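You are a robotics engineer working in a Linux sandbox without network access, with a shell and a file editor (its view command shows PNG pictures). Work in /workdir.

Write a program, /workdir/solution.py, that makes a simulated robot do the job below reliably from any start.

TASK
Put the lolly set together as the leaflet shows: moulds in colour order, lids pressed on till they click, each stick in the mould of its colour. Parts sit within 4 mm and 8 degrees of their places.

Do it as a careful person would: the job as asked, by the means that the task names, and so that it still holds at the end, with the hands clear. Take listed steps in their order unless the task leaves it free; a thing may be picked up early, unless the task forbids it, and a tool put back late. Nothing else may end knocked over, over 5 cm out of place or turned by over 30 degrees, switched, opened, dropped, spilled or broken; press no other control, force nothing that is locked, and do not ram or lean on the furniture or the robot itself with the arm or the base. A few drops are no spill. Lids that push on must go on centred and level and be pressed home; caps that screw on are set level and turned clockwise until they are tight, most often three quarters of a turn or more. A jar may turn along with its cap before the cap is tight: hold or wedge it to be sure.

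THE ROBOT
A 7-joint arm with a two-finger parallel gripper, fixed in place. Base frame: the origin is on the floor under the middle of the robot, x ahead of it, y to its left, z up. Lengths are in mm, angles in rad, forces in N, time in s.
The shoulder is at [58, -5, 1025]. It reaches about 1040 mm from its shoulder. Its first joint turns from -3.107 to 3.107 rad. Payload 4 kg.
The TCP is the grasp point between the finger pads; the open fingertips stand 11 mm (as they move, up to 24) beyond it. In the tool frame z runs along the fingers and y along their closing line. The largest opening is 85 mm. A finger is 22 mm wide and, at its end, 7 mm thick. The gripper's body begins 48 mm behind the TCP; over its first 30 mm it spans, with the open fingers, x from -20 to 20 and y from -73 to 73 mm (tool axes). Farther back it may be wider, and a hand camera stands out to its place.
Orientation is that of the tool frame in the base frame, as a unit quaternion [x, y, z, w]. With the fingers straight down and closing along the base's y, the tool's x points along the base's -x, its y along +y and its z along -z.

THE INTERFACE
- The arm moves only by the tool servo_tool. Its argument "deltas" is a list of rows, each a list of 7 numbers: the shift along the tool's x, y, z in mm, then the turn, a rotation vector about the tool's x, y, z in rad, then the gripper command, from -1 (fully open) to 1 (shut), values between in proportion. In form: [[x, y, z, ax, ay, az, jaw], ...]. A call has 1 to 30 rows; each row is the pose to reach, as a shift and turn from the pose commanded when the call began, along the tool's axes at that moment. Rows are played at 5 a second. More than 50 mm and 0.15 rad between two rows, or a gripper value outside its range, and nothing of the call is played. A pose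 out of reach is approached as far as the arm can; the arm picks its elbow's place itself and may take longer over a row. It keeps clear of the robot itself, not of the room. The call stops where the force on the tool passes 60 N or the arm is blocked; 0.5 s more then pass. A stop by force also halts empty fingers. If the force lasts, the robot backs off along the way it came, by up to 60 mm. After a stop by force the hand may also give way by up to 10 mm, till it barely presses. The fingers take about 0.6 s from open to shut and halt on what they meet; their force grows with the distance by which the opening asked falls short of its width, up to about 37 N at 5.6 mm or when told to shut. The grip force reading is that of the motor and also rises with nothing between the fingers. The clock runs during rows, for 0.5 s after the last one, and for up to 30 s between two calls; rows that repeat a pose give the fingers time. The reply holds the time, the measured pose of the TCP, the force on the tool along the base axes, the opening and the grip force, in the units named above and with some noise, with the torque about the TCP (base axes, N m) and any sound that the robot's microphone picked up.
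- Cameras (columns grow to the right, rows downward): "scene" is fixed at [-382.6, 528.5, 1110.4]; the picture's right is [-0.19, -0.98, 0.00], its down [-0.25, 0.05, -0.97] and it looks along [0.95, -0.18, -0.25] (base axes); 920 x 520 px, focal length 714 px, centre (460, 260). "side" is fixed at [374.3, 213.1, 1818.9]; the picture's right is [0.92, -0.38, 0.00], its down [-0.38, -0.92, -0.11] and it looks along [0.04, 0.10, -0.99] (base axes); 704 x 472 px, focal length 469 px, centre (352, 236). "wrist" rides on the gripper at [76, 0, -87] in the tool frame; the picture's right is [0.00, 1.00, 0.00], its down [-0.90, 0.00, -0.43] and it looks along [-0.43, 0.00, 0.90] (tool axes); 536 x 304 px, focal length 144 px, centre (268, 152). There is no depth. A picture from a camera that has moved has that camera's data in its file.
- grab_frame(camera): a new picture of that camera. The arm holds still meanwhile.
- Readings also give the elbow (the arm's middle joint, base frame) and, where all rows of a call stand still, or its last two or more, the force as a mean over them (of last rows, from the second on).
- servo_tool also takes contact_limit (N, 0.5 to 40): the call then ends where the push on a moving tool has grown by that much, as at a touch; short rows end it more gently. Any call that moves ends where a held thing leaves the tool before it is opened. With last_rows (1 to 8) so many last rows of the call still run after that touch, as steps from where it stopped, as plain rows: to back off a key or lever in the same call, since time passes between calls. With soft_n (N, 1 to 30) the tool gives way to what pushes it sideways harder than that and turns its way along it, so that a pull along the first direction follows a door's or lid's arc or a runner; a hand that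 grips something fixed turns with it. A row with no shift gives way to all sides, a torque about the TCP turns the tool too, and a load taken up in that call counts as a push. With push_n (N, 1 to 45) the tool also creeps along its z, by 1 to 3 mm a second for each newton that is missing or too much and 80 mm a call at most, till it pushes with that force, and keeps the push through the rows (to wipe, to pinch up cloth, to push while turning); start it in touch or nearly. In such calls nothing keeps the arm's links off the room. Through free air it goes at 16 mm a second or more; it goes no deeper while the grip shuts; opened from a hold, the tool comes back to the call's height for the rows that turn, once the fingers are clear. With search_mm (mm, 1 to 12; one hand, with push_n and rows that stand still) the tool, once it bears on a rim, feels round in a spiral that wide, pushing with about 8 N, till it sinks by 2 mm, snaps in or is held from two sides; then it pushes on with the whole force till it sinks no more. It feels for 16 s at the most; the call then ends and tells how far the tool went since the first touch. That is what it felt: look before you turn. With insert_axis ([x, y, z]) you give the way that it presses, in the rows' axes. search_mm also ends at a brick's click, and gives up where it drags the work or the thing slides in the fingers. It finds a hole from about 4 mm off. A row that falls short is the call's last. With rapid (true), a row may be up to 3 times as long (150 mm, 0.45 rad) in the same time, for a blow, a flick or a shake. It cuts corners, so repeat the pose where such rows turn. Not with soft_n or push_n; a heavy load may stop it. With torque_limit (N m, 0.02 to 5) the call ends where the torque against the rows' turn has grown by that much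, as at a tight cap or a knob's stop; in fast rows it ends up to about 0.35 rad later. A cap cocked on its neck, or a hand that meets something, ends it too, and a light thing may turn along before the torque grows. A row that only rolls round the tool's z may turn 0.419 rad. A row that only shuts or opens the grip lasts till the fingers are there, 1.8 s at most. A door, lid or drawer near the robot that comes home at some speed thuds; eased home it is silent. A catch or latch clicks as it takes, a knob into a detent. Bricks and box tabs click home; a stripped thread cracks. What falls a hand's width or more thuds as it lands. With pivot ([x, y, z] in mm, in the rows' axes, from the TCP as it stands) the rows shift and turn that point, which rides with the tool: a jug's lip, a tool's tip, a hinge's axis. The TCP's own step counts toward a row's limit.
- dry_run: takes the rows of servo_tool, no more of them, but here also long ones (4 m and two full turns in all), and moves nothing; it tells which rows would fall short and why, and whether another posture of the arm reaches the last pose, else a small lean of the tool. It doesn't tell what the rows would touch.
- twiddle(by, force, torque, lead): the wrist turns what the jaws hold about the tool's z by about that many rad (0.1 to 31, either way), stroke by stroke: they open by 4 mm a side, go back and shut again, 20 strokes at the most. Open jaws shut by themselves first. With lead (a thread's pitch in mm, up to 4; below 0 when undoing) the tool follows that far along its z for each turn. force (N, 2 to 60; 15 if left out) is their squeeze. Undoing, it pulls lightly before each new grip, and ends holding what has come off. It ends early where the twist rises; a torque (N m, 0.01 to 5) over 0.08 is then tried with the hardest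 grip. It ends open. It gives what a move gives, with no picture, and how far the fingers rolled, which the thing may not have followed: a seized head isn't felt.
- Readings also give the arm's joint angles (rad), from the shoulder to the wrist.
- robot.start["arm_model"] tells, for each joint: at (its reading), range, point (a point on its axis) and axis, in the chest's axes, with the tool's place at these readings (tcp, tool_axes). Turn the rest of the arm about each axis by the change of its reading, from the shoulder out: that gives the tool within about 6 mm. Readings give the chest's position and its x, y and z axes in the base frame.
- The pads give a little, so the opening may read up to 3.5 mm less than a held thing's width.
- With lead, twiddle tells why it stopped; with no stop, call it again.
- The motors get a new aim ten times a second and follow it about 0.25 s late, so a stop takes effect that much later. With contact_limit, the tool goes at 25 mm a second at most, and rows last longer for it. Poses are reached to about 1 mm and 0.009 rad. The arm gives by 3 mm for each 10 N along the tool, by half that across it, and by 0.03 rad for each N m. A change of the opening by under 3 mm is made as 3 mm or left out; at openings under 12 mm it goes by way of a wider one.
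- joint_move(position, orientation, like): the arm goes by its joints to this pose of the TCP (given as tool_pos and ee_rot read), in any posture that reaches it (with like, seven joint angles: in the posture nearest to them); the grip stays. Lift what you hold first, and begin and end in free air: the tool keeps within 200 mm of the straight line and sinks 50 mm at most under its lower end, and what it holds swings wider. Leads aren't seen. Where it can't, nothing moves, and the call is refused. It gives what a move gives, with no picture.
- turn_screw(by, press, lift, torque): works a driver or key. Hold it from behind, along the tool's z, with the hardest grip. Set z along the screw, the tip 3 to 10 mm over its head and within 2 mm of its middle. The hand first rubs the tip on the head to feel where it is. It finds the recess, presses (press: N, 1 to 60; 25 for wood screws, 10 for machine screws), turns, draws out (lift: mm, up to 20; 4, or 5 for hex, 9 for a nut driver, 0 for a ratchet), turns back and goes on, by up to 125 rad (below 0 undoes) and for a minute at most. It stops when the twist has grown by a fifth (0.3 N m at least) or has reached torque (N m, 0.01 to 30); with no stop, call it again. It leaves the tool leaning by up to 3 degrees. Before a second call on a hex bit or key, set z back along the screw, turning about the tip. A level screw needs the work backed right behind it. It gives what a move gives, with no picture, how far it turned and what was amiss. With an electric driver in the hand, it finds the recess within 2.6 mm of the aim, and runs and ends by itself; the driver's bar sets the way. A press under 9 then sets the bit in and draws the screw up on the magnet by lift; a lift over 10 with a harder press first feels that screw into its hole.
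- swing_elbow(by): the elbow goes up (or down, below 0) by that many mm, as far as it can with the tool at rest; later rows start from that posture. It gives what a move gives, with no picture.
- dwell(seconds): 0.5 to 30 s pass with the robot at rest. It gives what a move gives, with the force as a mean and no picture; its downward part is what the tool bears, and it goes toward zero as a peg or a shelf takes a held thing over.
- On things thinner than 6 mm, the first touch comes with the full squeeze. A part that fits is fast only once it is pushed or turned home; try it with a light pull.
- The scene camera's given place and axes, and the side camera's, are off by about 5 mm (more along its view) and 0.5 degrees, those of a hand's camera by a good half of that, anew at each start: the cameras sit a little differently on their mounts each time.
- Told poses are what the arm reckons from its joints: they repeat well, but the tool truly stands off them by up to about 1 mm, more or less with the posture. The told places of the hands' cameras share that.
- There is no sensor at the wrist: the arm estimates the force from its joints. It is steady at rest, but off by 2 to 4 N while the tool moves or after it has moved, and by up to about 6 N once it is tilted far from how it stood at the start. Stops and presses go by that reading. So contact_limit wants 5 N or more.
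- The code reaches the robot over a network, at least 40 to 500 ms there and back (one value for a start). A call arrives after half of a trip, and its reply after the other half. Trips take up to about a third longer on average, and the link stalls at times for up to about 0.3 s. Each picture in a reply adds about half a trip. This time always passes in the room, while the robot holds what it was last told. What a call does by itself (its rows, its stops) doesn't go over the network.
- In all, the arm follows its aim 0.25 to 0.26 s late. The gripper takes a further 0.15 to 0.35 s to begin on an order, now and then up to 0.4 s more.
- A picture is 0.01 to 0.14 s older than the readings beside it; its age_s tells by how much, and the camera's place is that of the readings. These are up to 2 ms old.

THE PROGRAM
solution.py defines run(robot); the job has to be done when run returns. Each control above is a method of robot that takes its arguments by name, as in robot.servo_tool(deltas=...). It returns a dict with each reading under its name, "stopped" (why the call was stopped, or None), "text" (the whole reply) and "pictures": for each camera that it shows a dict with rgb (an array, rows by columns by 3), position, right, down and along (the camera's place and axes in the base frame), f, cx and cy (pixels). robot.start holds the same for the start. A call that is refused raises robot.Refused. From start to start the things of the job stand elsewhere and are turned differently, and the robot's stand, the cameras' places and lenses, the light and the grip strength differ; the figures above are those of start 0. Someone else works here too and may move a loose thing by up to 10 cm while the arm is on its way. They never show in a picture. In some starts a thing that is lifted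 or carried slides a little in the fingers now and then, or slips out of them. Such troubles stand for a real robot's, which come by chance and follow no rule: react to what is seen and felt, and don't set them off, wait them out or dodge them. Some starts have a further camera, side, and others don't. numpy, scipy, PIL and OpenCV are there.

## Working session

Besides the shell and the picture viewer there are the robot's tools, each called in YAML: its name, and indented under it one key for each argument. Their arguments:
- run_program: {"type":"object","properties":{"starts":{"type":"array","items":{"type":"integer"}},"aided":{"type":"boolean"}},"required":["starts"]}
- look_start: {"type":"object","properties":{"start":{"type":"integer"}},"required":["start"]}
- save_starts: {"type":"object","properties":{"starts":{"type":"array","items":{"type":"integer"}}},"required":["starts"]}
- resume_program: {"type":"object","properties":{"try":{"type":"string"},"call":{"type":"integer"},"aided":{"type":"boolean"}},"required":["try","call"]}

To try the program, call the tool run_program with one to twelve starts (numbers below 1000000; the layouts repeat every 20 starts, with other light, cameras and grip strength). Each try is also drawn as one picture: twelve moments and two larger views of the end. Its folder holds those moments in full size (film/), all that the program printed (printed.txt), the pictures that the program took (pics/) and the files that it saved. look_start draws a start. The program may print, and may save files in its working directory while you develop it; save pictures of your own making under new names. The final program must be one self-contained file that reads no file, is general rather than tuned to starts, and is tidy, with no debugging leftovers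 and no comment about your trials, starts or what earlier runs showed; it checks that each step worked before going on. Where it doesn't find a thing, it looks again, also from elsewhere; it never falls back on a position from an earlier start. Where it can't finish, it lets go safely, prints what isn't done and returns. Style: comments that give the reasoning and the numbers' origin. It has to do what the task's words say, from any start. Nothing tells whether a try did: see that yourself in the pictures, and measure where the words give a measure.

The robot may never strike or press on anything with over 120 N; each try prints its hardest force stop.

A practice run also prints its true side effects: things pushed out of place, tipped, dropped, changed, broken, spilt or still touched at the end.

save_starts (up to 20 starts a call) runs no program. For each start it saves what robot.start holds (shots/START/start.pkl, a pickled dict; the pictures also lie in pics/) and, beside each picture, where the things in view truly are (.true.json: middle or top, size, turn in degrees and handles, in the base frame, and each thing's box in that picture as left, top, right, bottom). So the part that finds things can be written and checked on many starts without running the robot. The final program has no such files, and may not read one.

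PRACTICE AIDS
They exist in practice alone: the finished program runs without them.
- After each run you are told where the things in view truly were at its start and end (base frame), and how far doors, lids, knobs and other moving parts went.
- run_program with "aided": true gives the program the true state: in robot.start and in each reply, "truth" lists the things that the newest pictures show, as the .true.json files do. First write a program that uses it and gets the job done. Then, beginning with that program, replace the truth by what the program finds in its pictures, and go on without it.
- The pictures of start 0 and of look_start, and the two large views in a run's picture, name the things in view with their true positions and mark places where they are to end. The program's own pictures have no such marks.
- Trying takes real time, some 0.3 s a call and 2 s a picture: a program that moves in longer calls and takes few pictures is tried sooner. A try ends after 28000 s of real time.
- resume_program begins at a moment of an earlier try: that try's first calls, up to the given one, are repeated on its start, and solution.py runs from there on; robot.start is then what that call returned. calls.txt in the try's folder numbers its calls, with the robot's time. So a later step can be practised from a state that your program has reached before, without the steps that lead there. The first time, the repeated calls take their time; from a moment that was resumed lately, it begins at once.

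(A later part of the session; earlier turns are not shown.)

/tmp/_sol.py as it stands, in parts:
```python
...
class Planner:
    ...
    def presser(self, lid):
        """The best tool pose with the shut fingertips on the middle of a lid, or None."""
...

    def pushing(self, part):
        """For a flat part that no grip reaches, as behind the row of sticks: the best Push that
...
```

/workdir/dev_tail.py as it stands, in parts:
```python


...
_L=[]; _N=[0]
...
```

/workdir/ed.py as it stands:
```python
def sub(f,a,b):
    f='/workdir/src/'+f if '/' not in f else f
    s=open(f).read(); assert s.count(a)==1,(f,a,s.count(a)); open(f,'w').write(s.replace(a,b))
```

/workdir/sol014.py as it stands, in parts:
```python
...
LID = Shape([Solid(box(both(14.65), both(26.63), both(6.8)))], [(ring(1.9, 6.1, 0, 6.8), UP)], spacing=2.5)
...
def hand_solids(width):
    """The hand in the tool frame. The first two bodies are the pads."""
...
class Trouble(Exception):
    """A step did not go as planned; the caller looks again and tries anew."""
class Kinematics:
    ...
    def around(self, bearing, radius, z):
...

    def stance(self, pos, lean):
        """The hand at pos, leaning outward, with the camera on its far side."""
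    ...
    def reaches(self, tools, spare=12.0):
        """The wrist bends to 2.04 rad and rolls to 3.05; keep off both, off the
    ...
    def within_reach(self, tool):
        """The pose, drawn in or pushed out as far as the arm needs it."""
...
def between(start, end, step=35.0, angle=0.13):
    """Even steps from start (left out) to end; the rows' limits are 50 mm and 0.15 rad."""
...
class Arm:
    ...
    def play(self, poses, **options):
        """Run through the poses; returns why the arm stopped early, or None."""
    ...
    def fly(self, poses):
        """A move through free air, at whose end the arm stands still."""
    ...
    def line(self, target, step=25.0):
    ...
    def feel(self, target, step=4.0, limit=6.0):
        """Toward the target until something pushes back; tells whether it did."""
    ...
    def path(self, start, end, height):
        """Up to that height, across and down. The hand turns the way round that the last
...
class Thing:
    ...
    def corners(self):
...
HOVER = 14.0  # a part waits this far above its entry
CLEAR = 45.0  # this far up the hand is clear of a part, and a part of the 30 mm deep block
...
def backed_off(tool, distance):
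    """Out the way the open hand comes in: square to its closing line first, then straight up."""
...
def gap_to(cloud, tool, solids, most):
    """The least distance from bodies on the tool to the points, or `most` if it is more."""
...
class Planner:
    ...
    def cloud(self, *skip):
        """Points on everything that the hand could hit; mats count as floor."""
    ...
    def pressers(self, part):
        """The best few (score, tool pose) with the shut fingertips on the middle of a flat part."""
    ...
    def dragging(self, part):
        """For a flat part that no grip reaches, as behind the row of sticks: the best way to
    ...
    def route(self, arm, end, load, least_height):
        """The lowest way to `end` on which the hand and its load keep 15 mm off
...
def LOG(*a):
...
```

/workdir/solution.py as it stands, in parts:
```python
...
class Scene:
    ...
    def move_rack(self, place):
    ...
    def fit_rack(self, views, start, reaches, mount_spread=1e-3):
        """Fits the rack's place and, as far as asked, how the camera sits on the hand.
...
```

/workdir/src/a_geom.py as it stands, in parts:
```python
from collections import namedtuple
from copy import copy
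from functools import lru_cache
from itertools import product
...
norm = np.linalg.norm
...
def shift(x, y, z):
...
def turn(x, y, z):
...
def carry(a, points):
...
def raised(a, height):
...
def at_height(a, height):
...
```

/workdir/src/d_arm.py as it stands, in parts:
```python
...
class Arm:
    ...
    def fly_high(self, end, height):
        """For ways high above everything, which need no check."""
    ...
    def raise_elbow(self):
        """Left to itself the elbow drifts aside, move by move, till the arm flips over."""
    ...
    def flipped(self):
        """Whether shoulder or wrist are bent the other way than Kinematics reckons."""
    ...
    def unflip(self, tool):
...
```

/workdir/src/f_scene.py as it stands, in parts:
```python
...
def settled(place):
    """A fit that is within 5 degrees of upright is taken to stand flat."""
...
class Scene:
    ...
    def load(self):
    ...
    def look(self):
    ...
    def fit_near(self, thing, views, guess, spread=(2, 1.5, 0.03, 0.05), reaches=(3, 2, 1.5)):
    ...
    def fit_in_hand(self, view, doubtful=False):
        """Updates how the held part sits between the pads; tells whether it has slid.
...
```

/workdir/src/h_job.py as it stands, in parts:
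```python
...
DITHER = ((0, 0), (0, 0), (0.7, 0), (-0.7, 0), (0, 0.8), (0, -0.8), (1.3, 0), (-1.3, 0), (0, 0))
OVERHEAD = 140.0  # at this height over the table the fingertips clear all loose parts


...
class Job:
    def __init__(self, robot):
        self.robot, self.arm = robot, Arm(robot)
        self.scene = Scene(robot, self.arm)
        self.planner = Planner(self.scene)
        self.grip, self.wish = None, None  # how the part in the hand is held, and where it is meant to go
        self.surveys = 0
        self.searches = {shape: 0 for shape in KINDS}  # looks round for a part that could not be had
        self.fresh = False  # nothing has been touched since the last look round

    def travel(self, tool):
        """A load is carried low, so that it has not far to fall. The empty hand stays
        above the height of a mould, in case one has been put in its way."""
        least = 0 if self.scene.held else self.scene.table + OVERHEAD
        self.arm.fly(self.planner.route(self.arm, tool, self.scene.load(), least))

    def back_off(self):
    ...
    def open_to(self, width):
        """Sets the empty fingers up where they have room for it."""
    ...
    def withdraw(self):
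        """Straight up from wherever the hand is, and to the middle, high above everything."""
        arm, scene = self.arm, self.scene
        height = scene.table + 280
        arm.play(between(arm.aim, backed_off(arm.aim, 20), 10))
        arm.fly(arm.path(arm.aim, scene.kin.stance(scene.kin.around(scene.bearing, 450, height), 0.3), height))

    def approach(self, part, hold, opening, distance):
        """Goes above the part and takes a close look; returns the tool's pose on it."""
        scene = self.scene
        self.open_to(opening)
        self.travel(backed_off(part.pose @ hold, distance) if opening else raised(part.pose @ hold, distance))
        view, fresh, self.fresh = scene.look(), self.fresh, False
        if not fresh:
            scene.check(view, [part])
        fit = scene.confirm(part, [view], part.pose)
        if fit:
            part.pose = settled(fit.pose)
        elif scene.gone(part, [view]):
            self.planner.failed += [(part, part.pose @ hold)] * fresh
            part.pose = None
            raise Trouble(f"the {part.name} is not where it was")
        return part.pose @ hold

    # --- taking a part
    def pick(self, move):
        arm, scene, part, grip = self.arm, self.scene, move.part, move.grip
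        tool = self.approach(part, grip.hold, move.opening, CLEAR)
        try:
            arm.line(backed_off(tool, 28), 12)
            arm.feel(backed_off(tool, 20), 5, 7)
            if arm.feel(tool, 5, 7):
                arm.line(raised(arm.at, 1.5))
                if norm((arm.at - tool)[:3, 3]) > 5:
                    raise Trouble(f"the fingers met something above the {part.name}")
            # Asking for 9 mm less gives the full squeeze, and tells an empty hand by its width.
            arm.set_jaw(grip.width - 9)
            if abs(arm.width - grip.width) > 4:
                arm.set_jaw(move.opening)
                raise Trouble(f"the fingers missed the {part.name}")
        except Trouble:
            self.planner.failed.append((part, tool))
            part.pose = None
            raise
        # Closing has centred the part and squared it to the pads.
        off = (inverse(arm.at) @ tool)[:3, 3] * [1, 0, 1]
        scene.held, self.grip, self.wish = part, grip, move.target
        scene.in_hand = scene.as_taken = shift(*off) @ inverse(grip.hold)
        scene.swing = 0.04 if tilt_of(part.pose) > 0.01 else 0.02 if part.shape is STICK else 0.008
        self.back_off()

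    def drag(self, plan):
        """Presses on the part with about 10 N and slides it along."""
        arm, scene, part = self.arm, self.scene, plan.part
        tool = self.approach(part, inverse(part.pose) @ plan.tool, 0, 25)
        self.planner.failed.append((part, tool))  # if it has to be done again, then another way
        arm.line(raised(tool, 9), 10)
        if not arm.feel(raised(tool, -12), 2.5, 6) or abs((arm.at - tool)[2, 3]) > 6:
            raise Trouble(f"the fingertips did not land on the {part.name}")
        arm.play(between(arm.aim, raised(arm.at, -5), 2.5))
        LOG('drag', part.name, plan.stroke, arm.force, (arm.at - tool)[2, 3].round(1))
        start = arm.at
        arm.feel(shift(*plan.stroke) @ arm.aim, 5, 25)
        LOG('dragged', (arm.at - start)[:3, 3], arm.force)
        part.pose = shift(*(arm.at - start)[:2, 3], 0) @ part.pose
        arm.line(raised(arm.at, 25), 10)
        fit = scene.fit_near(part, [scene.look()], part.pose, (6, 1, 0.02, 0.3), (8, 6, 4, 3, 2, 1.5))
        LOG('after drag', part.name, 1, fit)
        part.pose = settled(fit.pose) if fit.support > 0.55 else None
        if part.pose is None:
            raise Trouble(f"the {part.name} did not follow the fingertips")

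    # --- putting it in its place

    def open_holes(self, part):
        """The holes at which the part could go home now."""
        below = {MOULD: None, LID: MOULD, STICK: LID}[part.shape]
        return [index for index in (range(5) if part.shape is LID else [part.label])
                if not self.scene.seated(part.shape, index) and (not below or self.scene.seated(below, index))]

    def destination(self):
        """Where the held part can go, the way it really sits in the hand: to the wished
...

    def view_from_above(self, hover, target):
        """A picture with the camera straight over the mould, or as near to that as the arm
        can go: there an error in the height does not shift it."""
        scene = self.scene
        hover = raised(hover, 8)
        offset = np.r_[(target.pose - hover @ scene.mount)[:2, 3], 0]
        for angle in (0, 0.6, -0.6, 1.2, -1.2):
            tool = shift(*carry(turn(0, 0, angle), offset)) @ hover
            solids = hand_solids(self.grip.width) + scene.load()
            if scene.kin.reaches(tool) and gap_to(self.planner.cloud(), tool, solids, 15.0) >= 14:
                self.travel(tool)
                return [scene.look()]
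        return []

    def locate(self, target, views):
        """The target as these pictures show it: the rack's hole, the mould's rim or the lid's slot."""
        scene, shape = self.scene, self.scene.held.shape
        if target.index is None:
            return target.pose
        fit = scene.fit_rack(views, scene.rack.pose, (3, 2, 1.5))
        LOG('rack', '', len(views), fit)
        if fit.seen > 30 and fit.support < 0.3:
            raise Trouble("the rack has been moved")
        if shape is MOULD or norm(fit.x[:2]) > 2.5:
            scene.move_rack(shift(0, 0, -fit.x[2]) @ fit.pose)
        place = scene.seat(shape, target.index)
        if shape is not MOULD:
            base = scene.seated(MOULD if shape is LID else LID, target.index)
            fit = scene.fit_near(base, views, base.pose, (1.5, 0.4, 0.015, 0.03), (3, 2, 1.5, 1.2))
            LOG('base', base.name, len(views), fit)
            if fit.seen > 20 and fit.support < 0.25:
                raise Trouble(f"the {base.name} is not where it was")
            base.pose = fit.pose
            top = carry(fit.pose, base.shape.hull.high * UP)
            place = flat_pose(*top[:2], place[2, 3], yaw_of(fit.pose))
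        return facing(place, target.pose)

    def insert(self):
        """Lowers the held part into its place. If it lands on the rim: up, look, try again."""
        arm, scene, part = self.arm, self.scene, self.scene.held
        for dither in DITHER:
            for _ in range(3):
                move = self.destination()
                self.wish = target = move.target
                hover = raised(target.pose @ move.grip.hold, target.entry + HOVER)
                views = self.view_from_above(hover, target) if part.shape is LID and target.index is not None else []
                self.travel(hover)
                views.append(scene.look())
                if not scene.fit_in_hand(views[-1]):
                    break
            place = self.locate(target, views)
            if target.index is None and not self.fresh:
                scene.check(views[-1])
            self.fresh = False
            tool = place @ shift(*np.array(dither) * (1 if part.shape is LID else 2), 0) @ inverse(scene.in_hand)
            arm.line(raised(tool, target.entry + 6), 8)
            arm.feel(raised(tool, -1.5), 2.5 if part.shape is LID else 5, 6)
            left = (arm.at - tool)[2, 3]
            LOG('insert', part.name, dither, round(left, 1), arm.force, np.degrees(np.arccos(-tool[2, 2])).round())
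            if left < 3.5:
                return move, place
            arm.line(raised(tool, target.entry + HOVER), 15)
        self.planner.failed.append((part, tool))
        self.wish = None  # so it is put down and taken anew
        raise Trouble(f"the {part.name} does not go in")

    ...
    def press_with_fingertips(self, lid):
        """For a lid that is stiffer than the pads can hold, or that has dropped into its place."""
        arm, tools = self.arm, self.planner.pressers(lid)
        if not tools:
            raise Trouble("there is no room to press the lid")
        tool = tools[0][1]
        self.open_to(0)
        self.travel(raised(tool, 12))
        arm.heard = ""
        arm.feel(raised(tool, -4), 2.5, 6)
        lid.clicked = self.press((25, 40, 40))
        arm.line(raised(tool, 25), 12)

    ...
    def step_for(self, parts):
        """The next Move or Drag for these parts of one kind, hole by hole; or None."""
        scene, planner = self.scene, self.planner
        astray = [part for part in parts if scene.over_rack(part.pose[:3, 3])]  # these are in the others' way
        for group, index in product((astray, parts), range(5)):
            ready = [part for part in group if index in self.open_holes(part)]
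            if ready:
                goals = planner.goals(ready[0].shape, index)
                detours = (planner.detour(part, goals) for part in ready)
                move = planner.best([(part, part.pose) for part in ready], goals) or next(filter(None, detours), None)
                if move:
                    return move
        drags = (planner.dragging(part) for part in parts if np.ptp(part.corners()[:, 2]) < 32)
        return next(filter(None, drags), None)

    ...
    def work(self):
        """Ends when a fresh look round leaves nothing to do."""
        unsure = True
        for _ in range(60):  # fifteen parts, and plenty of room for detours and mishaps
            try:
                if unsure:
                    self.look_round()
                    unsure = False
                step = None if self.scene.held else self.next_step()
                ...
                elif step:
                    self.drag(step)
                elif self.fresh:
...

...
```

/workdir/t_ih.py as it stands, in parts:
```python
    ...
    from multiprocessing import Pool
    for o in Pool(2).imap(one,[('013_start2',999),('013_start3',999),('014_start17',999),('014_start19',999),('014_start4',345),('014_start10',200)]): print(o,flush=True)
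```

```bash
cd /workdir && sed -i "s/\[('013_start2',999),('013_start3',999),/[/" t_ih.py && time timeout 560 python t_ih.py 2>&1 | grep -v Looking | cut -c1-220
```

```text
start17 54 red mould true t0 taken [-0.1  1.1 -6.5] t0 new [-0.3  0.6  0.6] t0 old [-0.6  0.7  1.5] t1 | 0.21/98 0.59/95 0.61/95
start17 320 green stick true t0 taken [-0.3  0.1  0.1] t0 new [-0.   0.   0.2] t1 old [-8.5  0.3 13.6] t8 | 0.37/53 0.41/52
start17 322 green stick true t8 taken [-0.3  0.2 -0.4] t8 new [-0.2  0.  -0.4] t8 old [-13.2   0.5  18.6] t9 | 0.38/53 0.40/52
start17 324 green stick true t17 taken [-1.   0.6 -0. ] t16 new [-1.   0.3  0. ] t16 old [-13.8   0.8  19. ] t0 | 0.36/53 0.37/52
start17 329 green stick true t17 taken [-0.7  0.2  0.2] t17 new [-0.7  0.   0.3] t17 old [-13.4   0.5  19.3] t0 | 0.34/53 0.34/52 0.40/51 0.42/41
start17 334 green stick true t17 taken [-0.8 -0.4 -0.1] t17 new [-0.7 -0.6 -0.1] t17 old [-13.7  -0.1  18.8] t0 | 0.35/53 0.35/52 0.37/51 0.46/38
start17 339 green stick true t17 taken [-0.9  0.4  0.3] t17 new [-0.7  0.2  0.3] t17 old [-13.6   0.6  19.3] t0 | 0.35/53 0.35/52
start17 344 green stick true t17 taken [-0.3 -0.1 -0.1] t17 new [-0.1 -0.4 -0. ] t17 old [-13.    0.1  19. ] t0 | 0.38/53 0.39/52
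start17 349 green stick true t18 taken [-1.3  0.2 -0. ] t17 new [-1.  -0.1  0.1] t17 old [-13.8   0.4  19.1] t1 | 0.37/53 0.41/52
start17 354 green stick true t18 taken [-1.3 -0.3 -0.1] t16 new [-0.9 -0.5  0. ] t17 old [-13.7  -0.   19. ] t0 | 0.36/53 0.36/52
start17 359 green stick true t18 taken [-1.4 -0.4 -0.6] t16 new [-1.1 -0.7 -0.5] t17 old [-13.9  -0.2  18.4] t1 | 0.38/53 0.38/52
start17 364 green stick true t17 taken [-1.  -0.4 -0.9] t17 new [-0.6 -0.6 -0.8] t17 old [-13.4  -0.2  18.2] t0 | 0.33/53 0.36/52
start17 371 green stick true t18 taken [-1.7  0.4 -1.2] t17 new [-2.2 -0.   1.6] t17 old [-13.5   0.3  18.1] t1 | 0.42/53 0.50/52
start19 69 orange mould true t1 taken [-2.6 -1.1  1.5] t1 new [-1.  -1.6  0.2] t1 old [-1.1 -1.6  0.2] t1 | 0.43/100 0.42/100 0.49/101 0.51/100
start19 151 lid true t0 taken [-2.3 -0.4 -2.2] t1 new [-2.7 -0.8  1. ] t1 old [-2.7 -0.8  1.2] t1 | 0.67/97 0.79/96 0.83/96
start19 155 lid true t1 taken [-2.3 -0.7  1.1] t1 new [-2.3 -0.8  1. ] t1 old [-2.3 -0.8  1.1] t1 | 0.80/96 0.80/96 0.82/96
start19 176 lid true t0 taken [-1.9 -0.9  1.4] t1 new [-2.1 -1.5  1.2] t1 old [-2.1 -1.5  1.2] t1 | 0.75/96 0.75/97 0.75/96
start4 111 yellow mould true t84 taken [ 1.2 -0.2 -3.1] t88 new [ 1.6 -0.4 -2. ] t89 old [ 1.6 -0.4 -2. ] t89 | 0.52/70 0.54/70 0.55/68
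start4 116 yellow mould true t84 taken [ 0.4 -0.5 -3. ] t86 new [ 0.8 -0.8 -1.8] t88 old [ 0.7 -0.8 -1.8] t88 | 0.56/69 0.59/69 0.59/69
start4 121 yellow mould true t85 taken [ 0.3 -0.6 -3.1] t86 new [ 0.7 -0.9 -1.4] t89 old [ 0.7 -0.9 -1.4] t88 | 0.55/69 0.56/69 0.58/69
start4 126 yellow mould true t86 taken [ 0.5 -0.  -4. ] t85 new [ 0.9 -0.3 -2.1] t88 old [ 0.9 -0.3 -2. ] t88 | 0.58/70 0.55/70 0.65/82
start4 131 yellow mould true t85 taken [ 0.7 -0.2 -4.1] t84 new [ 1.1 -0.5 -2. ] t88 old [ 1.1 -0.5 -2. ] t88 | 0.56/74 0.60/82 0.60/75
start4 136 yellow mould true t86 taken [ 0.9 -0.5 -3.8] t83 new [ 1.3 -0.9 -1.6] t88 old [ 1.3 -0.9 -1.6] t88 | 0.65/82 0.64/82 0.66/82
start4 141 yellow mould true t86 taken [ 0.6 -0.1 -3.9] t83 new [ 1.  -0.4 -1.7] t87 old [ 1.  -0.4 -1.7] t87 | 0.64/82 0.63/82 0.63/82
start4 146 yellow mould true t87 taken [ 0.3 -0.6 -4. ] t83 new [ 0.6 -1.  -1.5] t88 old [ 0.6 -1.  -1.5] t88 | 0.58/81 0.57/81 0.61/81
start4 190 yellow mould true t0 taken [12.6 -0.  -4.6] t0 new [ 2.   0.2 -1.4] t0 old [ 0.5 -0.   0.5] t0 | 0.14/104 0.47/100 0.54/99
start10 119 yellow mould true t1 taken [ 2.4  1.  -1.6] t0 new [ 2.5  0.8 -0. ] t2 old [2.2 0.8 0.2] t2 | 0.41/89 0.41/89 0.42/89 0.45/89
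real	3m45.253s
user	5m35.855s
sys	0m21.283s
```

```bash
cd /workdir && python - <<'E'
from ed import sub
f='h_job.py'
sub(f,'''OVERHEAD = 140.0  # at this height over the table the fingertips clear all loose parts
''','')
sub(f,'''        self.surveys = 0
''','''        self.above = []  # a picture of the mould that the next lid is meant for
        self.surveys = 0
''')
sub(f,'''        """A load is carried low, so that it has not far to fall. The empty hand stays
        above the height of a mould, in case one has been put in its way."""
        least = 0 if self.scene.held else self.scene.table + OVERHEAD
        self.arm.fly(self.planner.route(self.arm, tool, self.scene.load(), least))
''','''        if self.arm.flipped():
            self.withdraw()
        self.arm.raise_elbow()
        self.arm.fly(self.planner.route(self.arm, tool, self.scene.load()))
''')
sub(f,'''        height = scene.table + 280
        arm.play(between(arm.aim, backed_off(arm.aim, 20), 10))
        arm.fly(arm.path(arm.aim, scene.kin.stance(scene.kin.around(scene.bearing, 450, height), 0.3), height))
''','''        middle = scene.kin.stance(scene.kin.around(scene.bearing, 450, scene.table + 280), 0.3)

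        def rise(height):
            arm.play(arm.path([arm.aim, scene.kin.within_reach(at_height(arm.aim, height))], [height] * 2))

        arm.play(between(arm.aim, backed_off(arm.aim, 20), 10))
        rise(middle[2, 3])
        if not arm.flipped():
            with suppress(Trouble):
                return arm.fly_high(middle, middle[2, 3])
        # A move by the joints may sink by 50 mm.
        rise(middle[2, 3] + 60)
        arm.unflip(raised(middle, 60))
''')
sub('a_geom.py','from copy import copy\n','from contextlib import suppress\nfrom copy import copy\n')
sub(f,'''    def approach(self, part, hold, opening, distance):
        """Goes above the part and takes a close look; returns the tool's pose on it."""
        scene = self.scene
        self.open_to(opening)
        self.travel(backed_off(part.pose @ hold, distance) if opening else raised(part.pose @ hold, distance))
''','''    def approach(self, part, tool, opening):
        """Goes above that pose of the tool, and finds the part anew from close by."""
        scene = self.scene
        self.open_to(opening)
        self.travel(backed_off(tool, CLEAR) if opening else raised(tool, 25))
''')
sub(f,'''            self.planner.failed += [(part, part.pose @ hold)] * fresh
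            part.pose = None
            raise Trouble(f"the {part.name} is not where it was")
        return part.pose @ hold
''','''            self.planner.failed += [(part, tool)] * fresh
            part.pose = None
            raise Trouble(f"the {part.name} is not where it was")
''')
sub(f,'''        tool = self.approach(part, grip.hold, move.opening, CLEAR)
        try:
''','''        self.above = self.view_from_above(move)
        self.approach(part, part.pose @ grip.hold, move.opening)
        tool = part.pose @ grip.hold
        try:
''')
s=open('src/h_job.py').read()
i,j=s.index('    def drag(self'),s.index('    # --- putting it in its place')
s=s[:i]+'''    def push(self, plan):
        """Shoves the part along with the side of the shut fingertips."""
        arm, scene, part = self.arm, self.scene, plan.part
        planned = part.pose
        self.approach(part, plan.start, 0)
        start, end = (shift(*(part.pose - planned)[:2, 3], 0) @ tool for tool in (plan.start, plan.end))
        self.planner.failed.append((part, start))  # if it has to be done again, then another way
        arm.line(raised(start, 18), 10)
        if arm.feel(start, 3, 6) and (arm.at - start)[2, 3] > 3:
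            raise Trouble(f"the fingertips met something behind the {part.name}")
        arm.feel(end, 5, 7)
        LOG('pushed', part.name, plan.stroke, (arm.at - end)[:3, 3], arm.force)
        part.pose = shift(*(plan.stroke + (arm.at - end)[:3, 3])[:2], 0) @ part.pose
        free = shift(*-3 * plan.stroke / norm(plan.stroke)) @ arm.at
        arm.fly(between(arm.aim, free) + between(free, raised(free, 25), 10))
        fit = scene.fit_near(part, [scene.look()], part.pose, (6, 1, 0.02, 0.3), (8, 6, 4, 3, 2, 1.5))
        LOG('after push', part.name, 1, fit)
        part.pose = settled(fit.pose) if fit.support > 0.55 else None
        if part.pose is None:
            raise Trouble(f"the {part.name} did not go where it was pushed")

'''+s[j:]
i,j=s.index('    def view_from_above(self'),s.index('    def locate(')
s=s[:i]+'''    def view_from_above(self, move):
        """For a lid, which has less than 1 mm of play: a picture with the camera straight
        over its mould, or nearly so. There an error in the height does not shift it."""
        scene, target = self.scene, move.target
        if move.part.shape is not LID or target.index is None:
            return []
        hover = raised(target.pose @ move.grip.hold, target.entry + HOVER + 8)
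        offset = np.r_[(target.pose - hover @ scene.mount)[:2, 3], 0]
        solids = hand_solids(round(self.arm.width)) + scene.load()
        for angle in (0, 0.6, -0.6, 1.2, -1.2):
            tool = shift(*carry(turn(0, 0, angle), offset)) @ hover
            if scene.kin.reaches(tool) and gap_to(self.planner.cloud(), tool, solids, 15.0) >= 14:
                self.travel(tool)
                return [scene.look()]
        return []

'''+s[j:]
open('src/h_job.py','w').write(s)
sub(f,'''        for dither in DITHER:
            for _ in range(3):
                move = self.destination()
                self.wish = target = move.target
                hover = raised(target.pose @ move.grip.hold, target.entry + HOVER)
                views = self.view_from_above(hover, target) if part.shape is LID and target.index is not None else []
                self.travel(hover)
                views.append(scene.look())
                if not scene.fit_in_hand(views[-1]):
                    break
''','''        for tries, dither in enumerate(DITHER):
            for _ in range(3):
                move = self.destination()
                if not self.above or move.target.index != self.wish.index:
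                    self.above = self.view_from_above(move)
                self.wish = target = move.target
                self.travel(raised(target.pose @ move.grip.hold, target.entry + HOVER))
                views = self.above + [scene.look()]
                if not scene.fit_in_hand(views[-1], doubtful=tries > 3):
                    break
            self.above = []
''')
sub(f,'''            if left < 3.5:
                return move, place
''','''            # A lid has to be on its mould; other parts sink the last bit by their own weight.
            if left < (3.5 if part.shape is LID and target.index is not None else 15):
                return move, place
''')
sub(f,'''        arm, tools = self.arm, self.planner.pressers(lid)
        if not tools:
            raise Trouble("there is no room to press the lid")
        tool = tools[0][1]
''','''        arm, tool = self.arm, self.planner.presser(lid)
        if tool is None:
            raise Trouble("there is no room to press the lid")
''')
sub(f,'Move or Drag','Move or Push')
sub(f,'''        drags = (planner.dragging(part) for part in parts if np.ptp(part.corners()[:, 2]) < 32)
        return next(filter(None, drags), None)''','''        pushes = (planner.pushing(part) for part in parts if np.ptp(part.corners()[:, 2]) < 32)
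        return next(filter(None, pushes), None)''')
sub(f,'self.drag(step)','self.push(step)')
sub(f,'''        arm, scene = self.arm, self.scene
        if scene.rim is None:
''','''        arm, scene = self.arm, self.scene
        self.above = []
        if scene.rim is None:
''')
E
sed -n '/def locate/,/def insert/p' src/h_job.py
```

```text
    def locate(self, target, views):
        """The target as these pictures show it: the rack's hole, the mould's rim or the lid's slot."""
        scene, shape = self.scene, self.scene.held.shape
        if target.index is None:
            return target.pose
        fit = scene.fit_rack(views, scene.rack.pose, (3, 2, 1.5))
        LOG('rack', '', len(views), fit)
        if fit.seen > 30 and fit.support < 0.3:
            raise Trouble("the rack has been moved")
        if shape is MOULD or norm(fit.x[:2]) > 2.5:
            scene.move_rack(shift(0, 0, -fit.x[2]) @ fit.pose)
        place = scene.seat(shape, target.index)
        if shape is not MOULD:
            base = scene.seated(MOULD if shape is LID else LID, target.index)
            fit = scene.fit_near(base, views, base.pose, (1.5, 0.4, 0.015, 0.03), (3, 2, 1.5, 1.2))
            LOG('base', base.name, len(views), fit)
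            if fit.seen > 20 and fit.support < 0.25:
                raise Trouble(f"the {base.name} is not where it was")
            base.pose = fit.pose
            top = carry(fit.pose, base.shape.hull.high * UP)
            place = flat_pose(*top[:2], place[2, 3], yaw_of(fit.pose))
        return facing(place, target.pose)

    def insert(self):
```

```bash
cd /workdir && python - <<'E'
from ed import sub
f='h_job.py'
sub(f,"self.above = []  # a picture of the mould that the next lid is meant for","self.above = {}  # by hole: a picture of the mould, taken while the hand was still empty")
sub(f,"self.above = self.view_from_above(move)\n        self.approach","self.above = {move.target.index: self.view_from_above(move)}\n        self.approach")
sub(f,'''                if not self.above or move.target.index != self.wish.index:
                    self.above = self.view_from_above(move)
                self.wish = target = move.target
                self.travel(raised(target.pose @ move.grip.hold, target.entry + HOVER))
                views = self.above + [scene.look()]
                if not scene.fit_in_hand(views[-1], doubtful=tries > 3):
                    break
            self.above = []
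''','''                self.wish = target = move.target
                views = self.above.pop(target.index, None) or self.view_from_above(move)
                self.travel(raised(target.pose @ move.grip.hold, target.entry + HOVER))
                views.append(scene.look())
                if not scene.fit_in_hand(views[-1], doubtful=tries > 3):
                    break
''')
sub(f,"        self.above = []\n","        self.above = {}\n")
sub(f,"fit = scene.fit_rack(views, scene.rack.pose, (3, 2, 1.5))","fit = scene.fit_rack(views[-1:], scene.rack.pose, (3, 2, 1.5))")
sub(f,'''            scene.move_rack(shift(0, 0, -fit.x[2]) @ fit.pose)
''','''            scene.move_rack(shift(0, 0, -fit.x[2]) @ fit.pose)
            views = views[-1:]
''')
E
cat src/*.py dev_tail.py > solution.py && python -c "import solution" && time timeout 570 python t_plan.py 1 2 3 5 9 11 12 15 18
```

```text
1: | y0>0 y0>0 y0>0 y0>0 y0>0 | y4>4 y8>16 y7>24 x9>9 x4>4 | x0>0 x16>16 x0>0 x9>9 x4>4 6s
2: | y0>0 y0>0 y0>0 y0>0 y0>0 | y0>0 y0>0 y0>0 y0>0 x9>9 | x0>0 x4>4 x0>0 x0>0 x0>0 6s
3: | y0>0 y0>0 y0>0 y0>0 y0>0 | y0>0 y0>0 y0>0 y0>0 y9>9 | x0>0 x0>0 x0>0 x0>0 x0>0 4s
5: | y9>9 y9>9 y0>0 y0>0 y0>0 | y0>0 y0>0 y4>4 x3>9 x0>0 | x0>0 x9>9 x0>0 x4>4 x0>0 5s
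9: | y0>0 y0>0 y0>0 y0>0 y4>4 | y0>0 y0>0 y8>9 x4>4 x9>9 | x4>4 x33>33 x0>0 x24>24 x16>16 8s
11: | y0>0 y0>0 y0>0 y0>0 y0>0 | y0>0 y0>0 y0>0 y18>0 x0>0 | x0>0 x0>0 x0>0 x0>0 x0>0 7s
12: | y0>0 y0>0 y0>0 y16>16 y4>4 | y0>0 y0>0 y4>4 y0>0 y15>0 | x0>0 x0>0 x0>0 x0>0 x0>0 4s
15: | y4>4 y0>0 y0>0 y0>0 y0>0 | y0>0 y0>0 y14>4 y0>0 x2>16 | x9>9 x16>16 x9>9 x16>16 x9>9 4s
18: | y0>0 y0>0 y0>0 y0>0 y0>0 | y0>0 y0>0 y0>0 y0>0 x11>9 | x0>0 x9>9 x0>0 x4>4 x0>0 5s
real	0m26.965s
user	0m49.650s
sys	0m0.272s
```

```bash
cd /workdir && cat src/*.py dev_tail.py | cmp - solution.py && grep -n "self.above" src/h_job.py; ls runs | tail -3
```

```text
22:        self.above = {}  # by hole: a picture of the mould, taken while the hand was still empty
81:        self.above = {move.target.index: self.view_from_above(move)}
200:                views = self.above.pop(target.index, None) or self.view_from_above(move)
312:        self.above = {}
014_start17
014_start19
014_start4
```

run_program:
  starts: [10,4,19,0]
  aided: true

```text
start 10: the program ran to its end; ended at 762 s after 451 calls; force stops 0; side effects: none; picture: runs/015_start10/film.png
truly, at the start (base frame, mm): lolly rack middle [470.0, 305.0, 773.0], turned -150.0 degrees; red lolly mould middle [217.0, 614.0, 793.0], turned -43.0 degrees; red lolly stick middle [644.0, 188.0, 800.0], turned -45.0 degrees; orange lolly mould middle [173.0, 431.0, 793.0], turned -43.0 degrees; orange lolly stick middle [743.0, 88.0, 800.0], turned -45.0 degrees; yellow lolly mould middle [414.0, 461.0, 751.0], turned 130.0 degrees; yellow lolly stick middle [610.0, 221.0, 800.0], turned -45.0 degrees; green lolly mould middle [301.0, 576.0, 793.0], turned -44.0 degrees; green lolly stick middle [711.0, 120.0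, 800.0], turned -45.0 degrees; blue lolly mould middle [118.0, 545.0, 793.0], turned 164.0 degrees; blue lolly stick middle [677.0, 155.0, 800.0], turned -45.0 degrees; drip lid middle [518.0, 129.0, 755.0], turned -7.0 degrees; drip lid middle [615.0, 129.0, 755.0], turned -144.0 degrees; drip lid middle [570.0, 11.0, 755.0], turned -22.0 degrees; drip lid middle [616.0, -45.0, 755.0], turned -103.0 degrees; drip lid middle [773.0, 114.0, 755.0], turned -135.0 degrees
truly, at the end (base frame, mm): lolly rack middle [470.0, 305.0, 773.0], turned -150.0 degrees; red lolly mould middle [559.0, 357.0, 796.0], turned -150.0 degrees; red lolly stick middle [559.0, 357.0, 839.0], turned 30.0 degrees; orange lolly mould middle [515.0, 331.0, 796.0], turned -150.0 degrees; orange lolly stick middle [515.0, 332.0, 839.0], turned 30.0 degrees; yellow lolly mould middle [471.0, 305.0, 796.0], turned 30.0 degrees; yellow lolly stick middle [471.0, 305.0, 839.0], turned 30.0 degrees; green lolly mould middle [425.0, 278.0, 796.0], turned -150.0 degrees; green lolly stick middle [425.0, 279.0, 839.0], turned 31.0 degrees; blue lolly mould middle [380.0, 254.0, 796.0], turned 30.0 degrees; blue lolly stick middle [380.0, 254.0, 839.0], turned 30.0 degrees; drip lid middle [559.0, 357.0, 839.0], turned 30.0 degrees; drip lid middle [425.0, 278.0, 839.0], turned -150.0 degrees; drip lid middle [471.0, 305.0, 839.0], turned 30.0 degrees; drip lid middle [515.0, 331.0, 839.0], turned -150.0 degrees; drip lid middle [380.0, 254.0, 839.0], turned -150.0 degrees
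Looking again: the arm stopped on its way: stopped in row 7: the held thing left the tool; the commanded pose is now the measured one.
The lid has slipped out of the fingers.
Looking again: the orange stick has been moved.
The lolly set is put together.

start 4: the program ran to its end; ended at 3052 s after 1502 calls; force stops 0; side effects: none; picture: runs/015_start4/film.png
truly, at the start (base frame, mm): lolly rack middle [562.0, 245.0, 773.0], turned 44.0 degrees; red lolly mould middle [238.0, 368.0, 793.0], turned 174.0 degrees; red lolly stick middle [742.0, 78.0, 800.0], turned -42.0 degrees; orange lolly mould middle [177.0, 426.0, 793.0], turned 44.0 degrees; orange lolly stick middle [847.0, -16.0, 800.0], turned -42.0 degrees; yellow lolly mould middle [335.0, 286.0, 793.0], turned 51.0 degrees; yellow lolly stick middle [707.0, 109.0, 800.0], turned -42.0 degrees; green lolly mould middle [443.0, 442.0, 793.0], turned -35.0 degrees; green lolly stick middle [814.0, 14.0, 800.0], turned -42.0 degrees; blue lolly mould middle [305.0, 512.0, 793.0], turned -23.0 degrees; blue lolly stick middle [777.0, 47.0, 800.0], turned -42.0 degrees; drip lid middle [645.0, 72.0, 755.0], turned 49.0 degrees; drip lid middle [719.0, 36.0, 755.0], turned -130.0 degrees; drip lid middle [708.0, -98.0, 755.0], turned -115.0 degrees; drip lid middle [685.0, -150.0, 751.0], turned -128.0 degrees; drip lid middle [866.0, 30.0, 755.0], turned 47.0 degrees
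truly, at the end (base frame, mm): lolly rack middle [562.0, 245.0, 773.0], turned 44.0 degrees; red lolly mould middle [488.0, 173.0, 796.0], turned -136.0 degrees; red lolly stick middle [739.0, 80.0, 800.0], turned -41.0 degrees; orange lolly mould middle [524.0, 209.0, 796.0], turned 44.0 degrees; orange lolly stick middle [844.0, -12.0, 801.0], turned -41.0 degrees; yellow lolly mould middle [561.0, 245.0, 796.0], turned 44.0 degrees; yellow lolly stick middle [702.0, 112.0, 800.0], turned -41.0 degrees; green lolly mould middle [599.0, 282.0, 796.0], turned 44.0 degrees; green lolly stick middle [809.0, 16.0, 801.0], turned -41.0 degrees; blue lolly mould middle [637.0, 318.0, 796.0], turned 44.0 degrees; blue lolly stick middle [773.0, 50.0, 800.0], turned -41.0 degrees; drip lid middle [599.0, 282.0, 839.0], turned -136.0 degrees; drip lid middle [562.0, 245.0, 839.0], turned 44.0 degrees; drip lid middle [488.0, 173.0, 839.0], turned -135.0 degrees; drip lid middle [524.0, 209.0, 839.0], turned -136.0 degrees; drip lid middle [860.0, 36.0, 755.0], turned 47.0 degrees
hing behind the lid.
Looking again: the fingertips met something behind the lid.
Looking again: the fingertips met something behind the lid.
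Looking again: the fingertips met something behind the lid.
Looking again: the fingertips met something behind the lid.
Looking again: the fingertips met something behind the lid.
Looking again: the fingertips met something behind the lid.
Looking again: the fingertips met something behind the lid.
Looking again: the fingertips met something behind the lid.
Looking again: the fingertips met something behind the lid.
Looking again: the fingertips met something behind the lid.
Looking again: the fingertips met something behind the lid.
Looking again: the fingertips met something behind the lid.
Looking again: the fingertips met something behind the lid.
Looking again: the fingertips met something behind the lid.
Looking again: the fingertips met something behind the lid.
Looking again: the fingertips met something behind the lid.
Looking again: the fingertips met something behind the lid.
Looking again: the fingertips met something behind the lid.
Looking again: the fingertips met something behind the lid.
Looking again: the fingertips met something behind the lid.
Looking again: the fingertips met something behind the lid.
Looking again: the fingertips met something behind the lid.
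Looking again: the fingertips met something behind the lid.
Looking again: the fingertips met something behind the lid.
Looking again: the fingertips met something behind the lid.
Looking again: the fingertips met something behind the lid.
Looking again: the fingertips met something behind the lid.
Looking again: the fingertips met something behind the lid.
Looking again: the fingertips met something behind the lid.
Looking again: the fingertips met something behind the lid.
Looking again: the fingertips met something behind the lid.
Looking again: the fingertips met something behind the lid.
Looking again: the fingertips met something behind the lid.
Looking again: the fingertips met something behind the lid.
Looking again: the fingertips met something behind the lid.
Looking again: the fingertips met something behind the lid.
Looking again: the fingertips met something behind the lid.
Looking again: the fingertips met something behind the lid.
Looking again: the fingertips met something behind the lid.
Looking again: the fingertips met something behind the lid.
Not done: red stick, orange stick, yellow stick, green stick, blue stick, lid.

start 19: the program ran to its end; ended at 3351 s after 1557 calls; force stops 5, the hardest at 83 N; side effects: none; picture: runs/015_start19/film.png
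truly, at the start (base frame, mm): lolly rack middle [546.0, 308.0, 773.0], turned 30.0 degrees; red lolly mould middle [350.0, 610.0, 793.0], turned 4.0 degrees; red lolly stick middle [714.0, 188.0, 800.0], turned -45.0 degrees; orange lolly mould middle [436.0, 573.0, 793.0], turned 152.0 degrees; orange lolly stick middle [814.0, 88.0, 800.0], turned -45.0 degrees; yellow lolly mould middle [386.0, 349.0, 751.0], turned -5.0 degrees; yellow lolly stick middle [681.0, 221.0, 800.0], turned -45.0 degrees; green lolly mould middle [172.0, 544.0, 793.0], turned -71.0 degrees; green lolly stick middle [782.0, 120.0, 800.0], turned -45.0 degrees; blue lolly mould middle [257.0, 411.0, 793.0], turned -58.0 degrees; blue lolly stick middle [748.0, 155.0, 800.0], turned -45.0 degrees; drip lid middle [577.0, 164.0, 754.0], turned 96.0 degrees; drip lid middle [663.0, -20.0, 755.0], turned 83.0 degrees; drip lid middle [678.0, 132.0, 755.0], turned 0.0 degrees; drip lid middle [718.0, 70.0, 755.0], turned 43.0 degrees; drip lid middle [858.0, 124.0, 755.0], turned -146.0 degrees
truly, at the end (base frame, mm): lolly rack middle [546.0, 308.0, 773.0], turned 30.0 degrees; red lolly mould middle [454.0, 256.0, 796.0], turned 30.0 degrees; red lolly stick middle [718.0, 188.0, 800.0], turned -46.0 degrees; orange lolly mould middle [500.0, 282.0, 796.0], turned -150.0 degrees; orange lolly stick middle [817.0, 87.0, 800.0], turned -45.0 degrees; yellow lolly mould middle [545.0, 307.0, 796.0], turned 30.0 degrees; yellow lolly stick middle [658.0, 312.0, 746.0], turned 12.0 degrees; green lolly mould middle [590.0, 334.0, 796.0], turned -150.0 degrees; green lolly stick middle [783.0, 121.0, 800.0], turned -46.0 degrees; blue lolly mould middle [635.0, 360.0, 796.0], turned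 -150.0 degrees; blue lolly stick middle [750.0, 155.0, 800.0], turned -46.0 degrees; drip lid middle [500.0, 282.0, 839.0], turned -150.0 degrees; drip lid middle [455.0, 256.0, 839.0], turned 30.0 degrees; drip lid middle [545.0, 307.0, 839.0], turned 30.0 degrees; drip lid middle [590.0, 334.0, 839.0], turned -150.0 degrees; drip lid middle [860.0, 121.0, 755.0], turned -148.0 degrees
hing behind the lid.
Looking again: the fingertips met something behind the lid.
Looking again: the fingertips met something behind the lid.
Looking again: the fingertips met something behind the lid.
Looking again: the fingertips met something behind the lid.
Looking again: the fingertips met something behind the lid.
Looking again: the fingertips met something behind the lid.
Looking again: the fingertips met something behind the lid.
Looking again: the fingertips met something behind the lid.
Looking again: the fingertips met something behind the lid.
Looking again: the fingertips met something behind the lid.
Looking again: the fingertips met something behind the lid.
Looking again: the fingertips met something behind the lid.
Looking again: the fingertips met something behind the lid.
Looking again: the fingertips met something behind the lid.
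Looking again: the fingertips met something behind the lid.
Looking again: the fingertips met something behind the lid.
Looking again: the fingertips met something behind the lid.
Looking again: the fingertips met something behind the lid.
Looking again: the fingertips met something behind the lid.
Looking again: the fingertips met something behind the lid.
Looking again: the fingertips met something behind the lid.
Looking again: the fingertips met something behind the lid.
Looking again: the fingertips met something behind the lid.
Looking again: the fingertips met something behind the lid.
Looking again: the fingertips met something behind the lid.
Looking again: the fingertips met something behind the lid.
Looking again: the fingertips met something behind the lid.
Looking again: the fingertips met something behind the lid.
Looking again: the fingertips met something behind the lid.
Looking again: the fingertips met something behind the lid.
Looking again: the fingertips met something behind the lid.
Looking again: the fingertips met something behind the lid.
Looking again: the fingertips met something behind the lid.
Looking again: the fingertips met something behind the lid.
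Looking again: the fingertips met something behind the lid.
Looking again: the fingertips met something behind the lid.
Looking again: the fingertips met something behind the lid.
Looking again: the fingertips met something behind the lid.
Looking again: the fingertips met something behind the lid.
Looking again: the fingertips met something behind the lid.
Not done: red stick, orange stick, yellow stick, green stick, blue stick, lid.

start 0: the program ran to its end; ended at 1235 s after 586 calls; force stops 0; side effects: none; picture: runs/015_start0/film.png
truly, at the start (base frame, mm): lolly rack middle [482.0, 473.0, 773.0], turned -117.0 degrees; red lolly mould middle [380.0, 620.0, 793.0], turned -51.0 degrees; red lolly stick middle [714.0, 259.0, 800.0], turned -45.0 degrees; orange lolly mould middle [300.0, 680.0, 793.0], turned -98.0 degrees; orange lolly stick middle [814.0, 159.0, 800.0], turned -45.0 degrees; yellow lolly mould middle [355.0, 533.0, 793.0], turned -45.0 degrees; yellow lolly stick middle [681.0, 292.0, 800.0], turned -45.0 degrees; green lolly mould middle [214.0, 559.0, 793.0], turned -80.0 degrees; green lolly stick middle [782.0, 191.0, 800.0], turned -45.0 degrees; blue lolly mould middle [272.0, 523.0, 793.0], turned -90.0 degrees; blue lolly stick middle [748.0, 225.0, 800.0], turned -45.0 degrees; drip lid middle [721.0, 346.0, 755.0], turned -4.0 degrees; drip lid middle [613.0, 112.0, 755.0], turned -113.0 degrees; drip lid middle [665.0, 199.0, 755.0], turned 168.0 degrees; drip lid middle [704.0, 114.0, 755.0], turned -45.0 degrees; drip lid middle [763.0, 71.0, 755.0], turned -128.0 degrees
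truly, at the end (base frame, mm): lolly rack middle [482.0, 473.0, 773.0], turned -117.0 degrees; red lolly mould middle [529.0, 565.0, 796.0], turned -117.0 degrees; red lolly stick middle [529.0, 566.0, 839.0], turned 62.0 degrees; orange lolly mould middle [504.0, 520.0, 796.0], turned -117.0 degrees; orange lolly stick middle [505.0, 521.0, 839.0], turned -116.0 degrees; yellow lolly mould middle [481.0, 473.0, 796.0], turned -117.0 degrees; yellow lolly stick middle [481.0, 475.0, 839.0], turned -117.0 degrees; green lolly mould middle [459.0, 426.0, 796.0], turned -117.0 degrees; green lolly stick middle [459.0, 426.0, 839.0], turned -117.0 degrees; blue lolly mould middle [435.0, 381.0, 796.0], turned -117.0 degrees; blue lolly stick middle [435.0, 382.0, 839.0], turned -117.0 degrees; drip lid middle [435.0, 381.0, 839.0], turned -117.0 degrees; drip lid middle [482.0, 474.0, 839.0], turned -117.0 degrees; drip lid middle [529.0, 565.0, 839.0], turned -117.0 degrees; drip lid middle [504.0, 520.0, 839.0], turned 63.0 degrees; drip lid middle [459.0, 426.0, 839.0], turned 63.0 degrees
Looking again: the yellow stick has been moved.
Looking again: the orange stick does not sit as it should.
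Looking again: the orange stick can't be found.
Looking again: the rack has been moved.
Looking again: the orange stick did not go where it was pushed.
The lolly set is put together.
```

```bash
cd /workdir && for s in 4 19; do grep -nE "trouble|pushed|elbow|unflip|reply" runs/015_start$s/log.txt | grep -v snap | head -12 | cut -c1-200; done
```

```text
1:26 elbow [ 0.7  0.4  0.1  1.7  0.3  0.6 -2.4] [-0.3  0.  -0.4]
2:31 elbow [ 0.2  1.  -0.1  0.8 -0.2  1.7  0.8] [ 0.7 -0.1 -0. ]
3:34 elbow [ 0.1  0.5 -0.3  1.7 -0.2  0.6  2.3] [-0.1 -0.2  0.3]
25:44 elbow [ 1.5  0.5  0.5  1.9 -0.3  0.9 -0.9] [-0.3  0.2  0.1]
57:94 elbow [ 1.1  0.8  0.4  1.2 -0.3  1.2 -1.2] [ 0.3 -0.1 -0.5]
116:170 elbow [ 0.2  1.1  0.4  0.9 -0.4  1.3 -2.1] [-0.1 -0.3  0.1]
134:194 elbow [ 0.2  0.9  0.2  1.3 -0.2  1.  -2.3] [ 0.2 -0.2 -0.1]
144:204 trouble the lid can't be taken
145:215 elbow [ 0.8  0.3 -0.7  1.9  0.3  0.9 -0.2] [ 0.1  0.1 -0.4]
146:218 elbow [ 1.1  0.6 -0.5  1.4  0.4  0.8 -0.3] [ 0.3  0.1 -0.2]
164:235 elbow [-0.3  0.7 -0.4  1.4  0.   0.7  2.1] [ 0.3  0.2 -0. ]
176:241 trouble the fingertips met something behind the lid
1:5 elbow [-0.1  0.2 -0.7  1.6  0.2  1.1 -0.1] [ 0.1 -0.2  0.1]
2:16 elbow [ 0.8  0.3 -0.8  1.8  0.3  0.9 -0.3] [-0.3  0.1 -0.6]
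3:19 elbow [ 1.3  0.5 -0.1  1.4  0.1  0.8 -0.1] [ 0.3 -0.5 -0.5]
4:30 elbow [ 0.9  0.5  0.3  1.7  0.1  0.6 -2.2] [ 0.3 -0.5 -0.2]
5:37 elbow [ 0.2  0.5 -0.2  1.7 -0.2  0.6  2.3] [ 0.4 -0.1  0.3]
26:41 elbow [ 0.9  0.8  0.2  1.  -0.3  1.7 -1.8] [ 0.1  0.1 -0.3]
27:46 elbow [ 0.4  0.8 -0.4  1.2 -0.   1.5  0.8] [-0.3  0.1  0.1]
28:49 elbow [ 0.8  0.9 -0.1  1.   0.2  1.7  1.9] [ 0.1  0.1 -0.1]
70:89 elbow [ 1.   0.7  0.2  1.8 -0.   0.7 -1. ] [ 0.3 -0.3 -0.6]
78:98 elbow [ 0.6  1.1 -0.3  0.8  0.2  1.3  1.8] [0.1 0.1 0.1]
82:109 elbow [ 1.2  1.1  0.2  1.   0.6  1.1 -1.9] [ 0.6 -0.  -0.1]
102:144 elbow [ 1.3  0.7 -0.2  1.3  0.2  1.1  0.4] [-0.3 -0.3  0.1]
```

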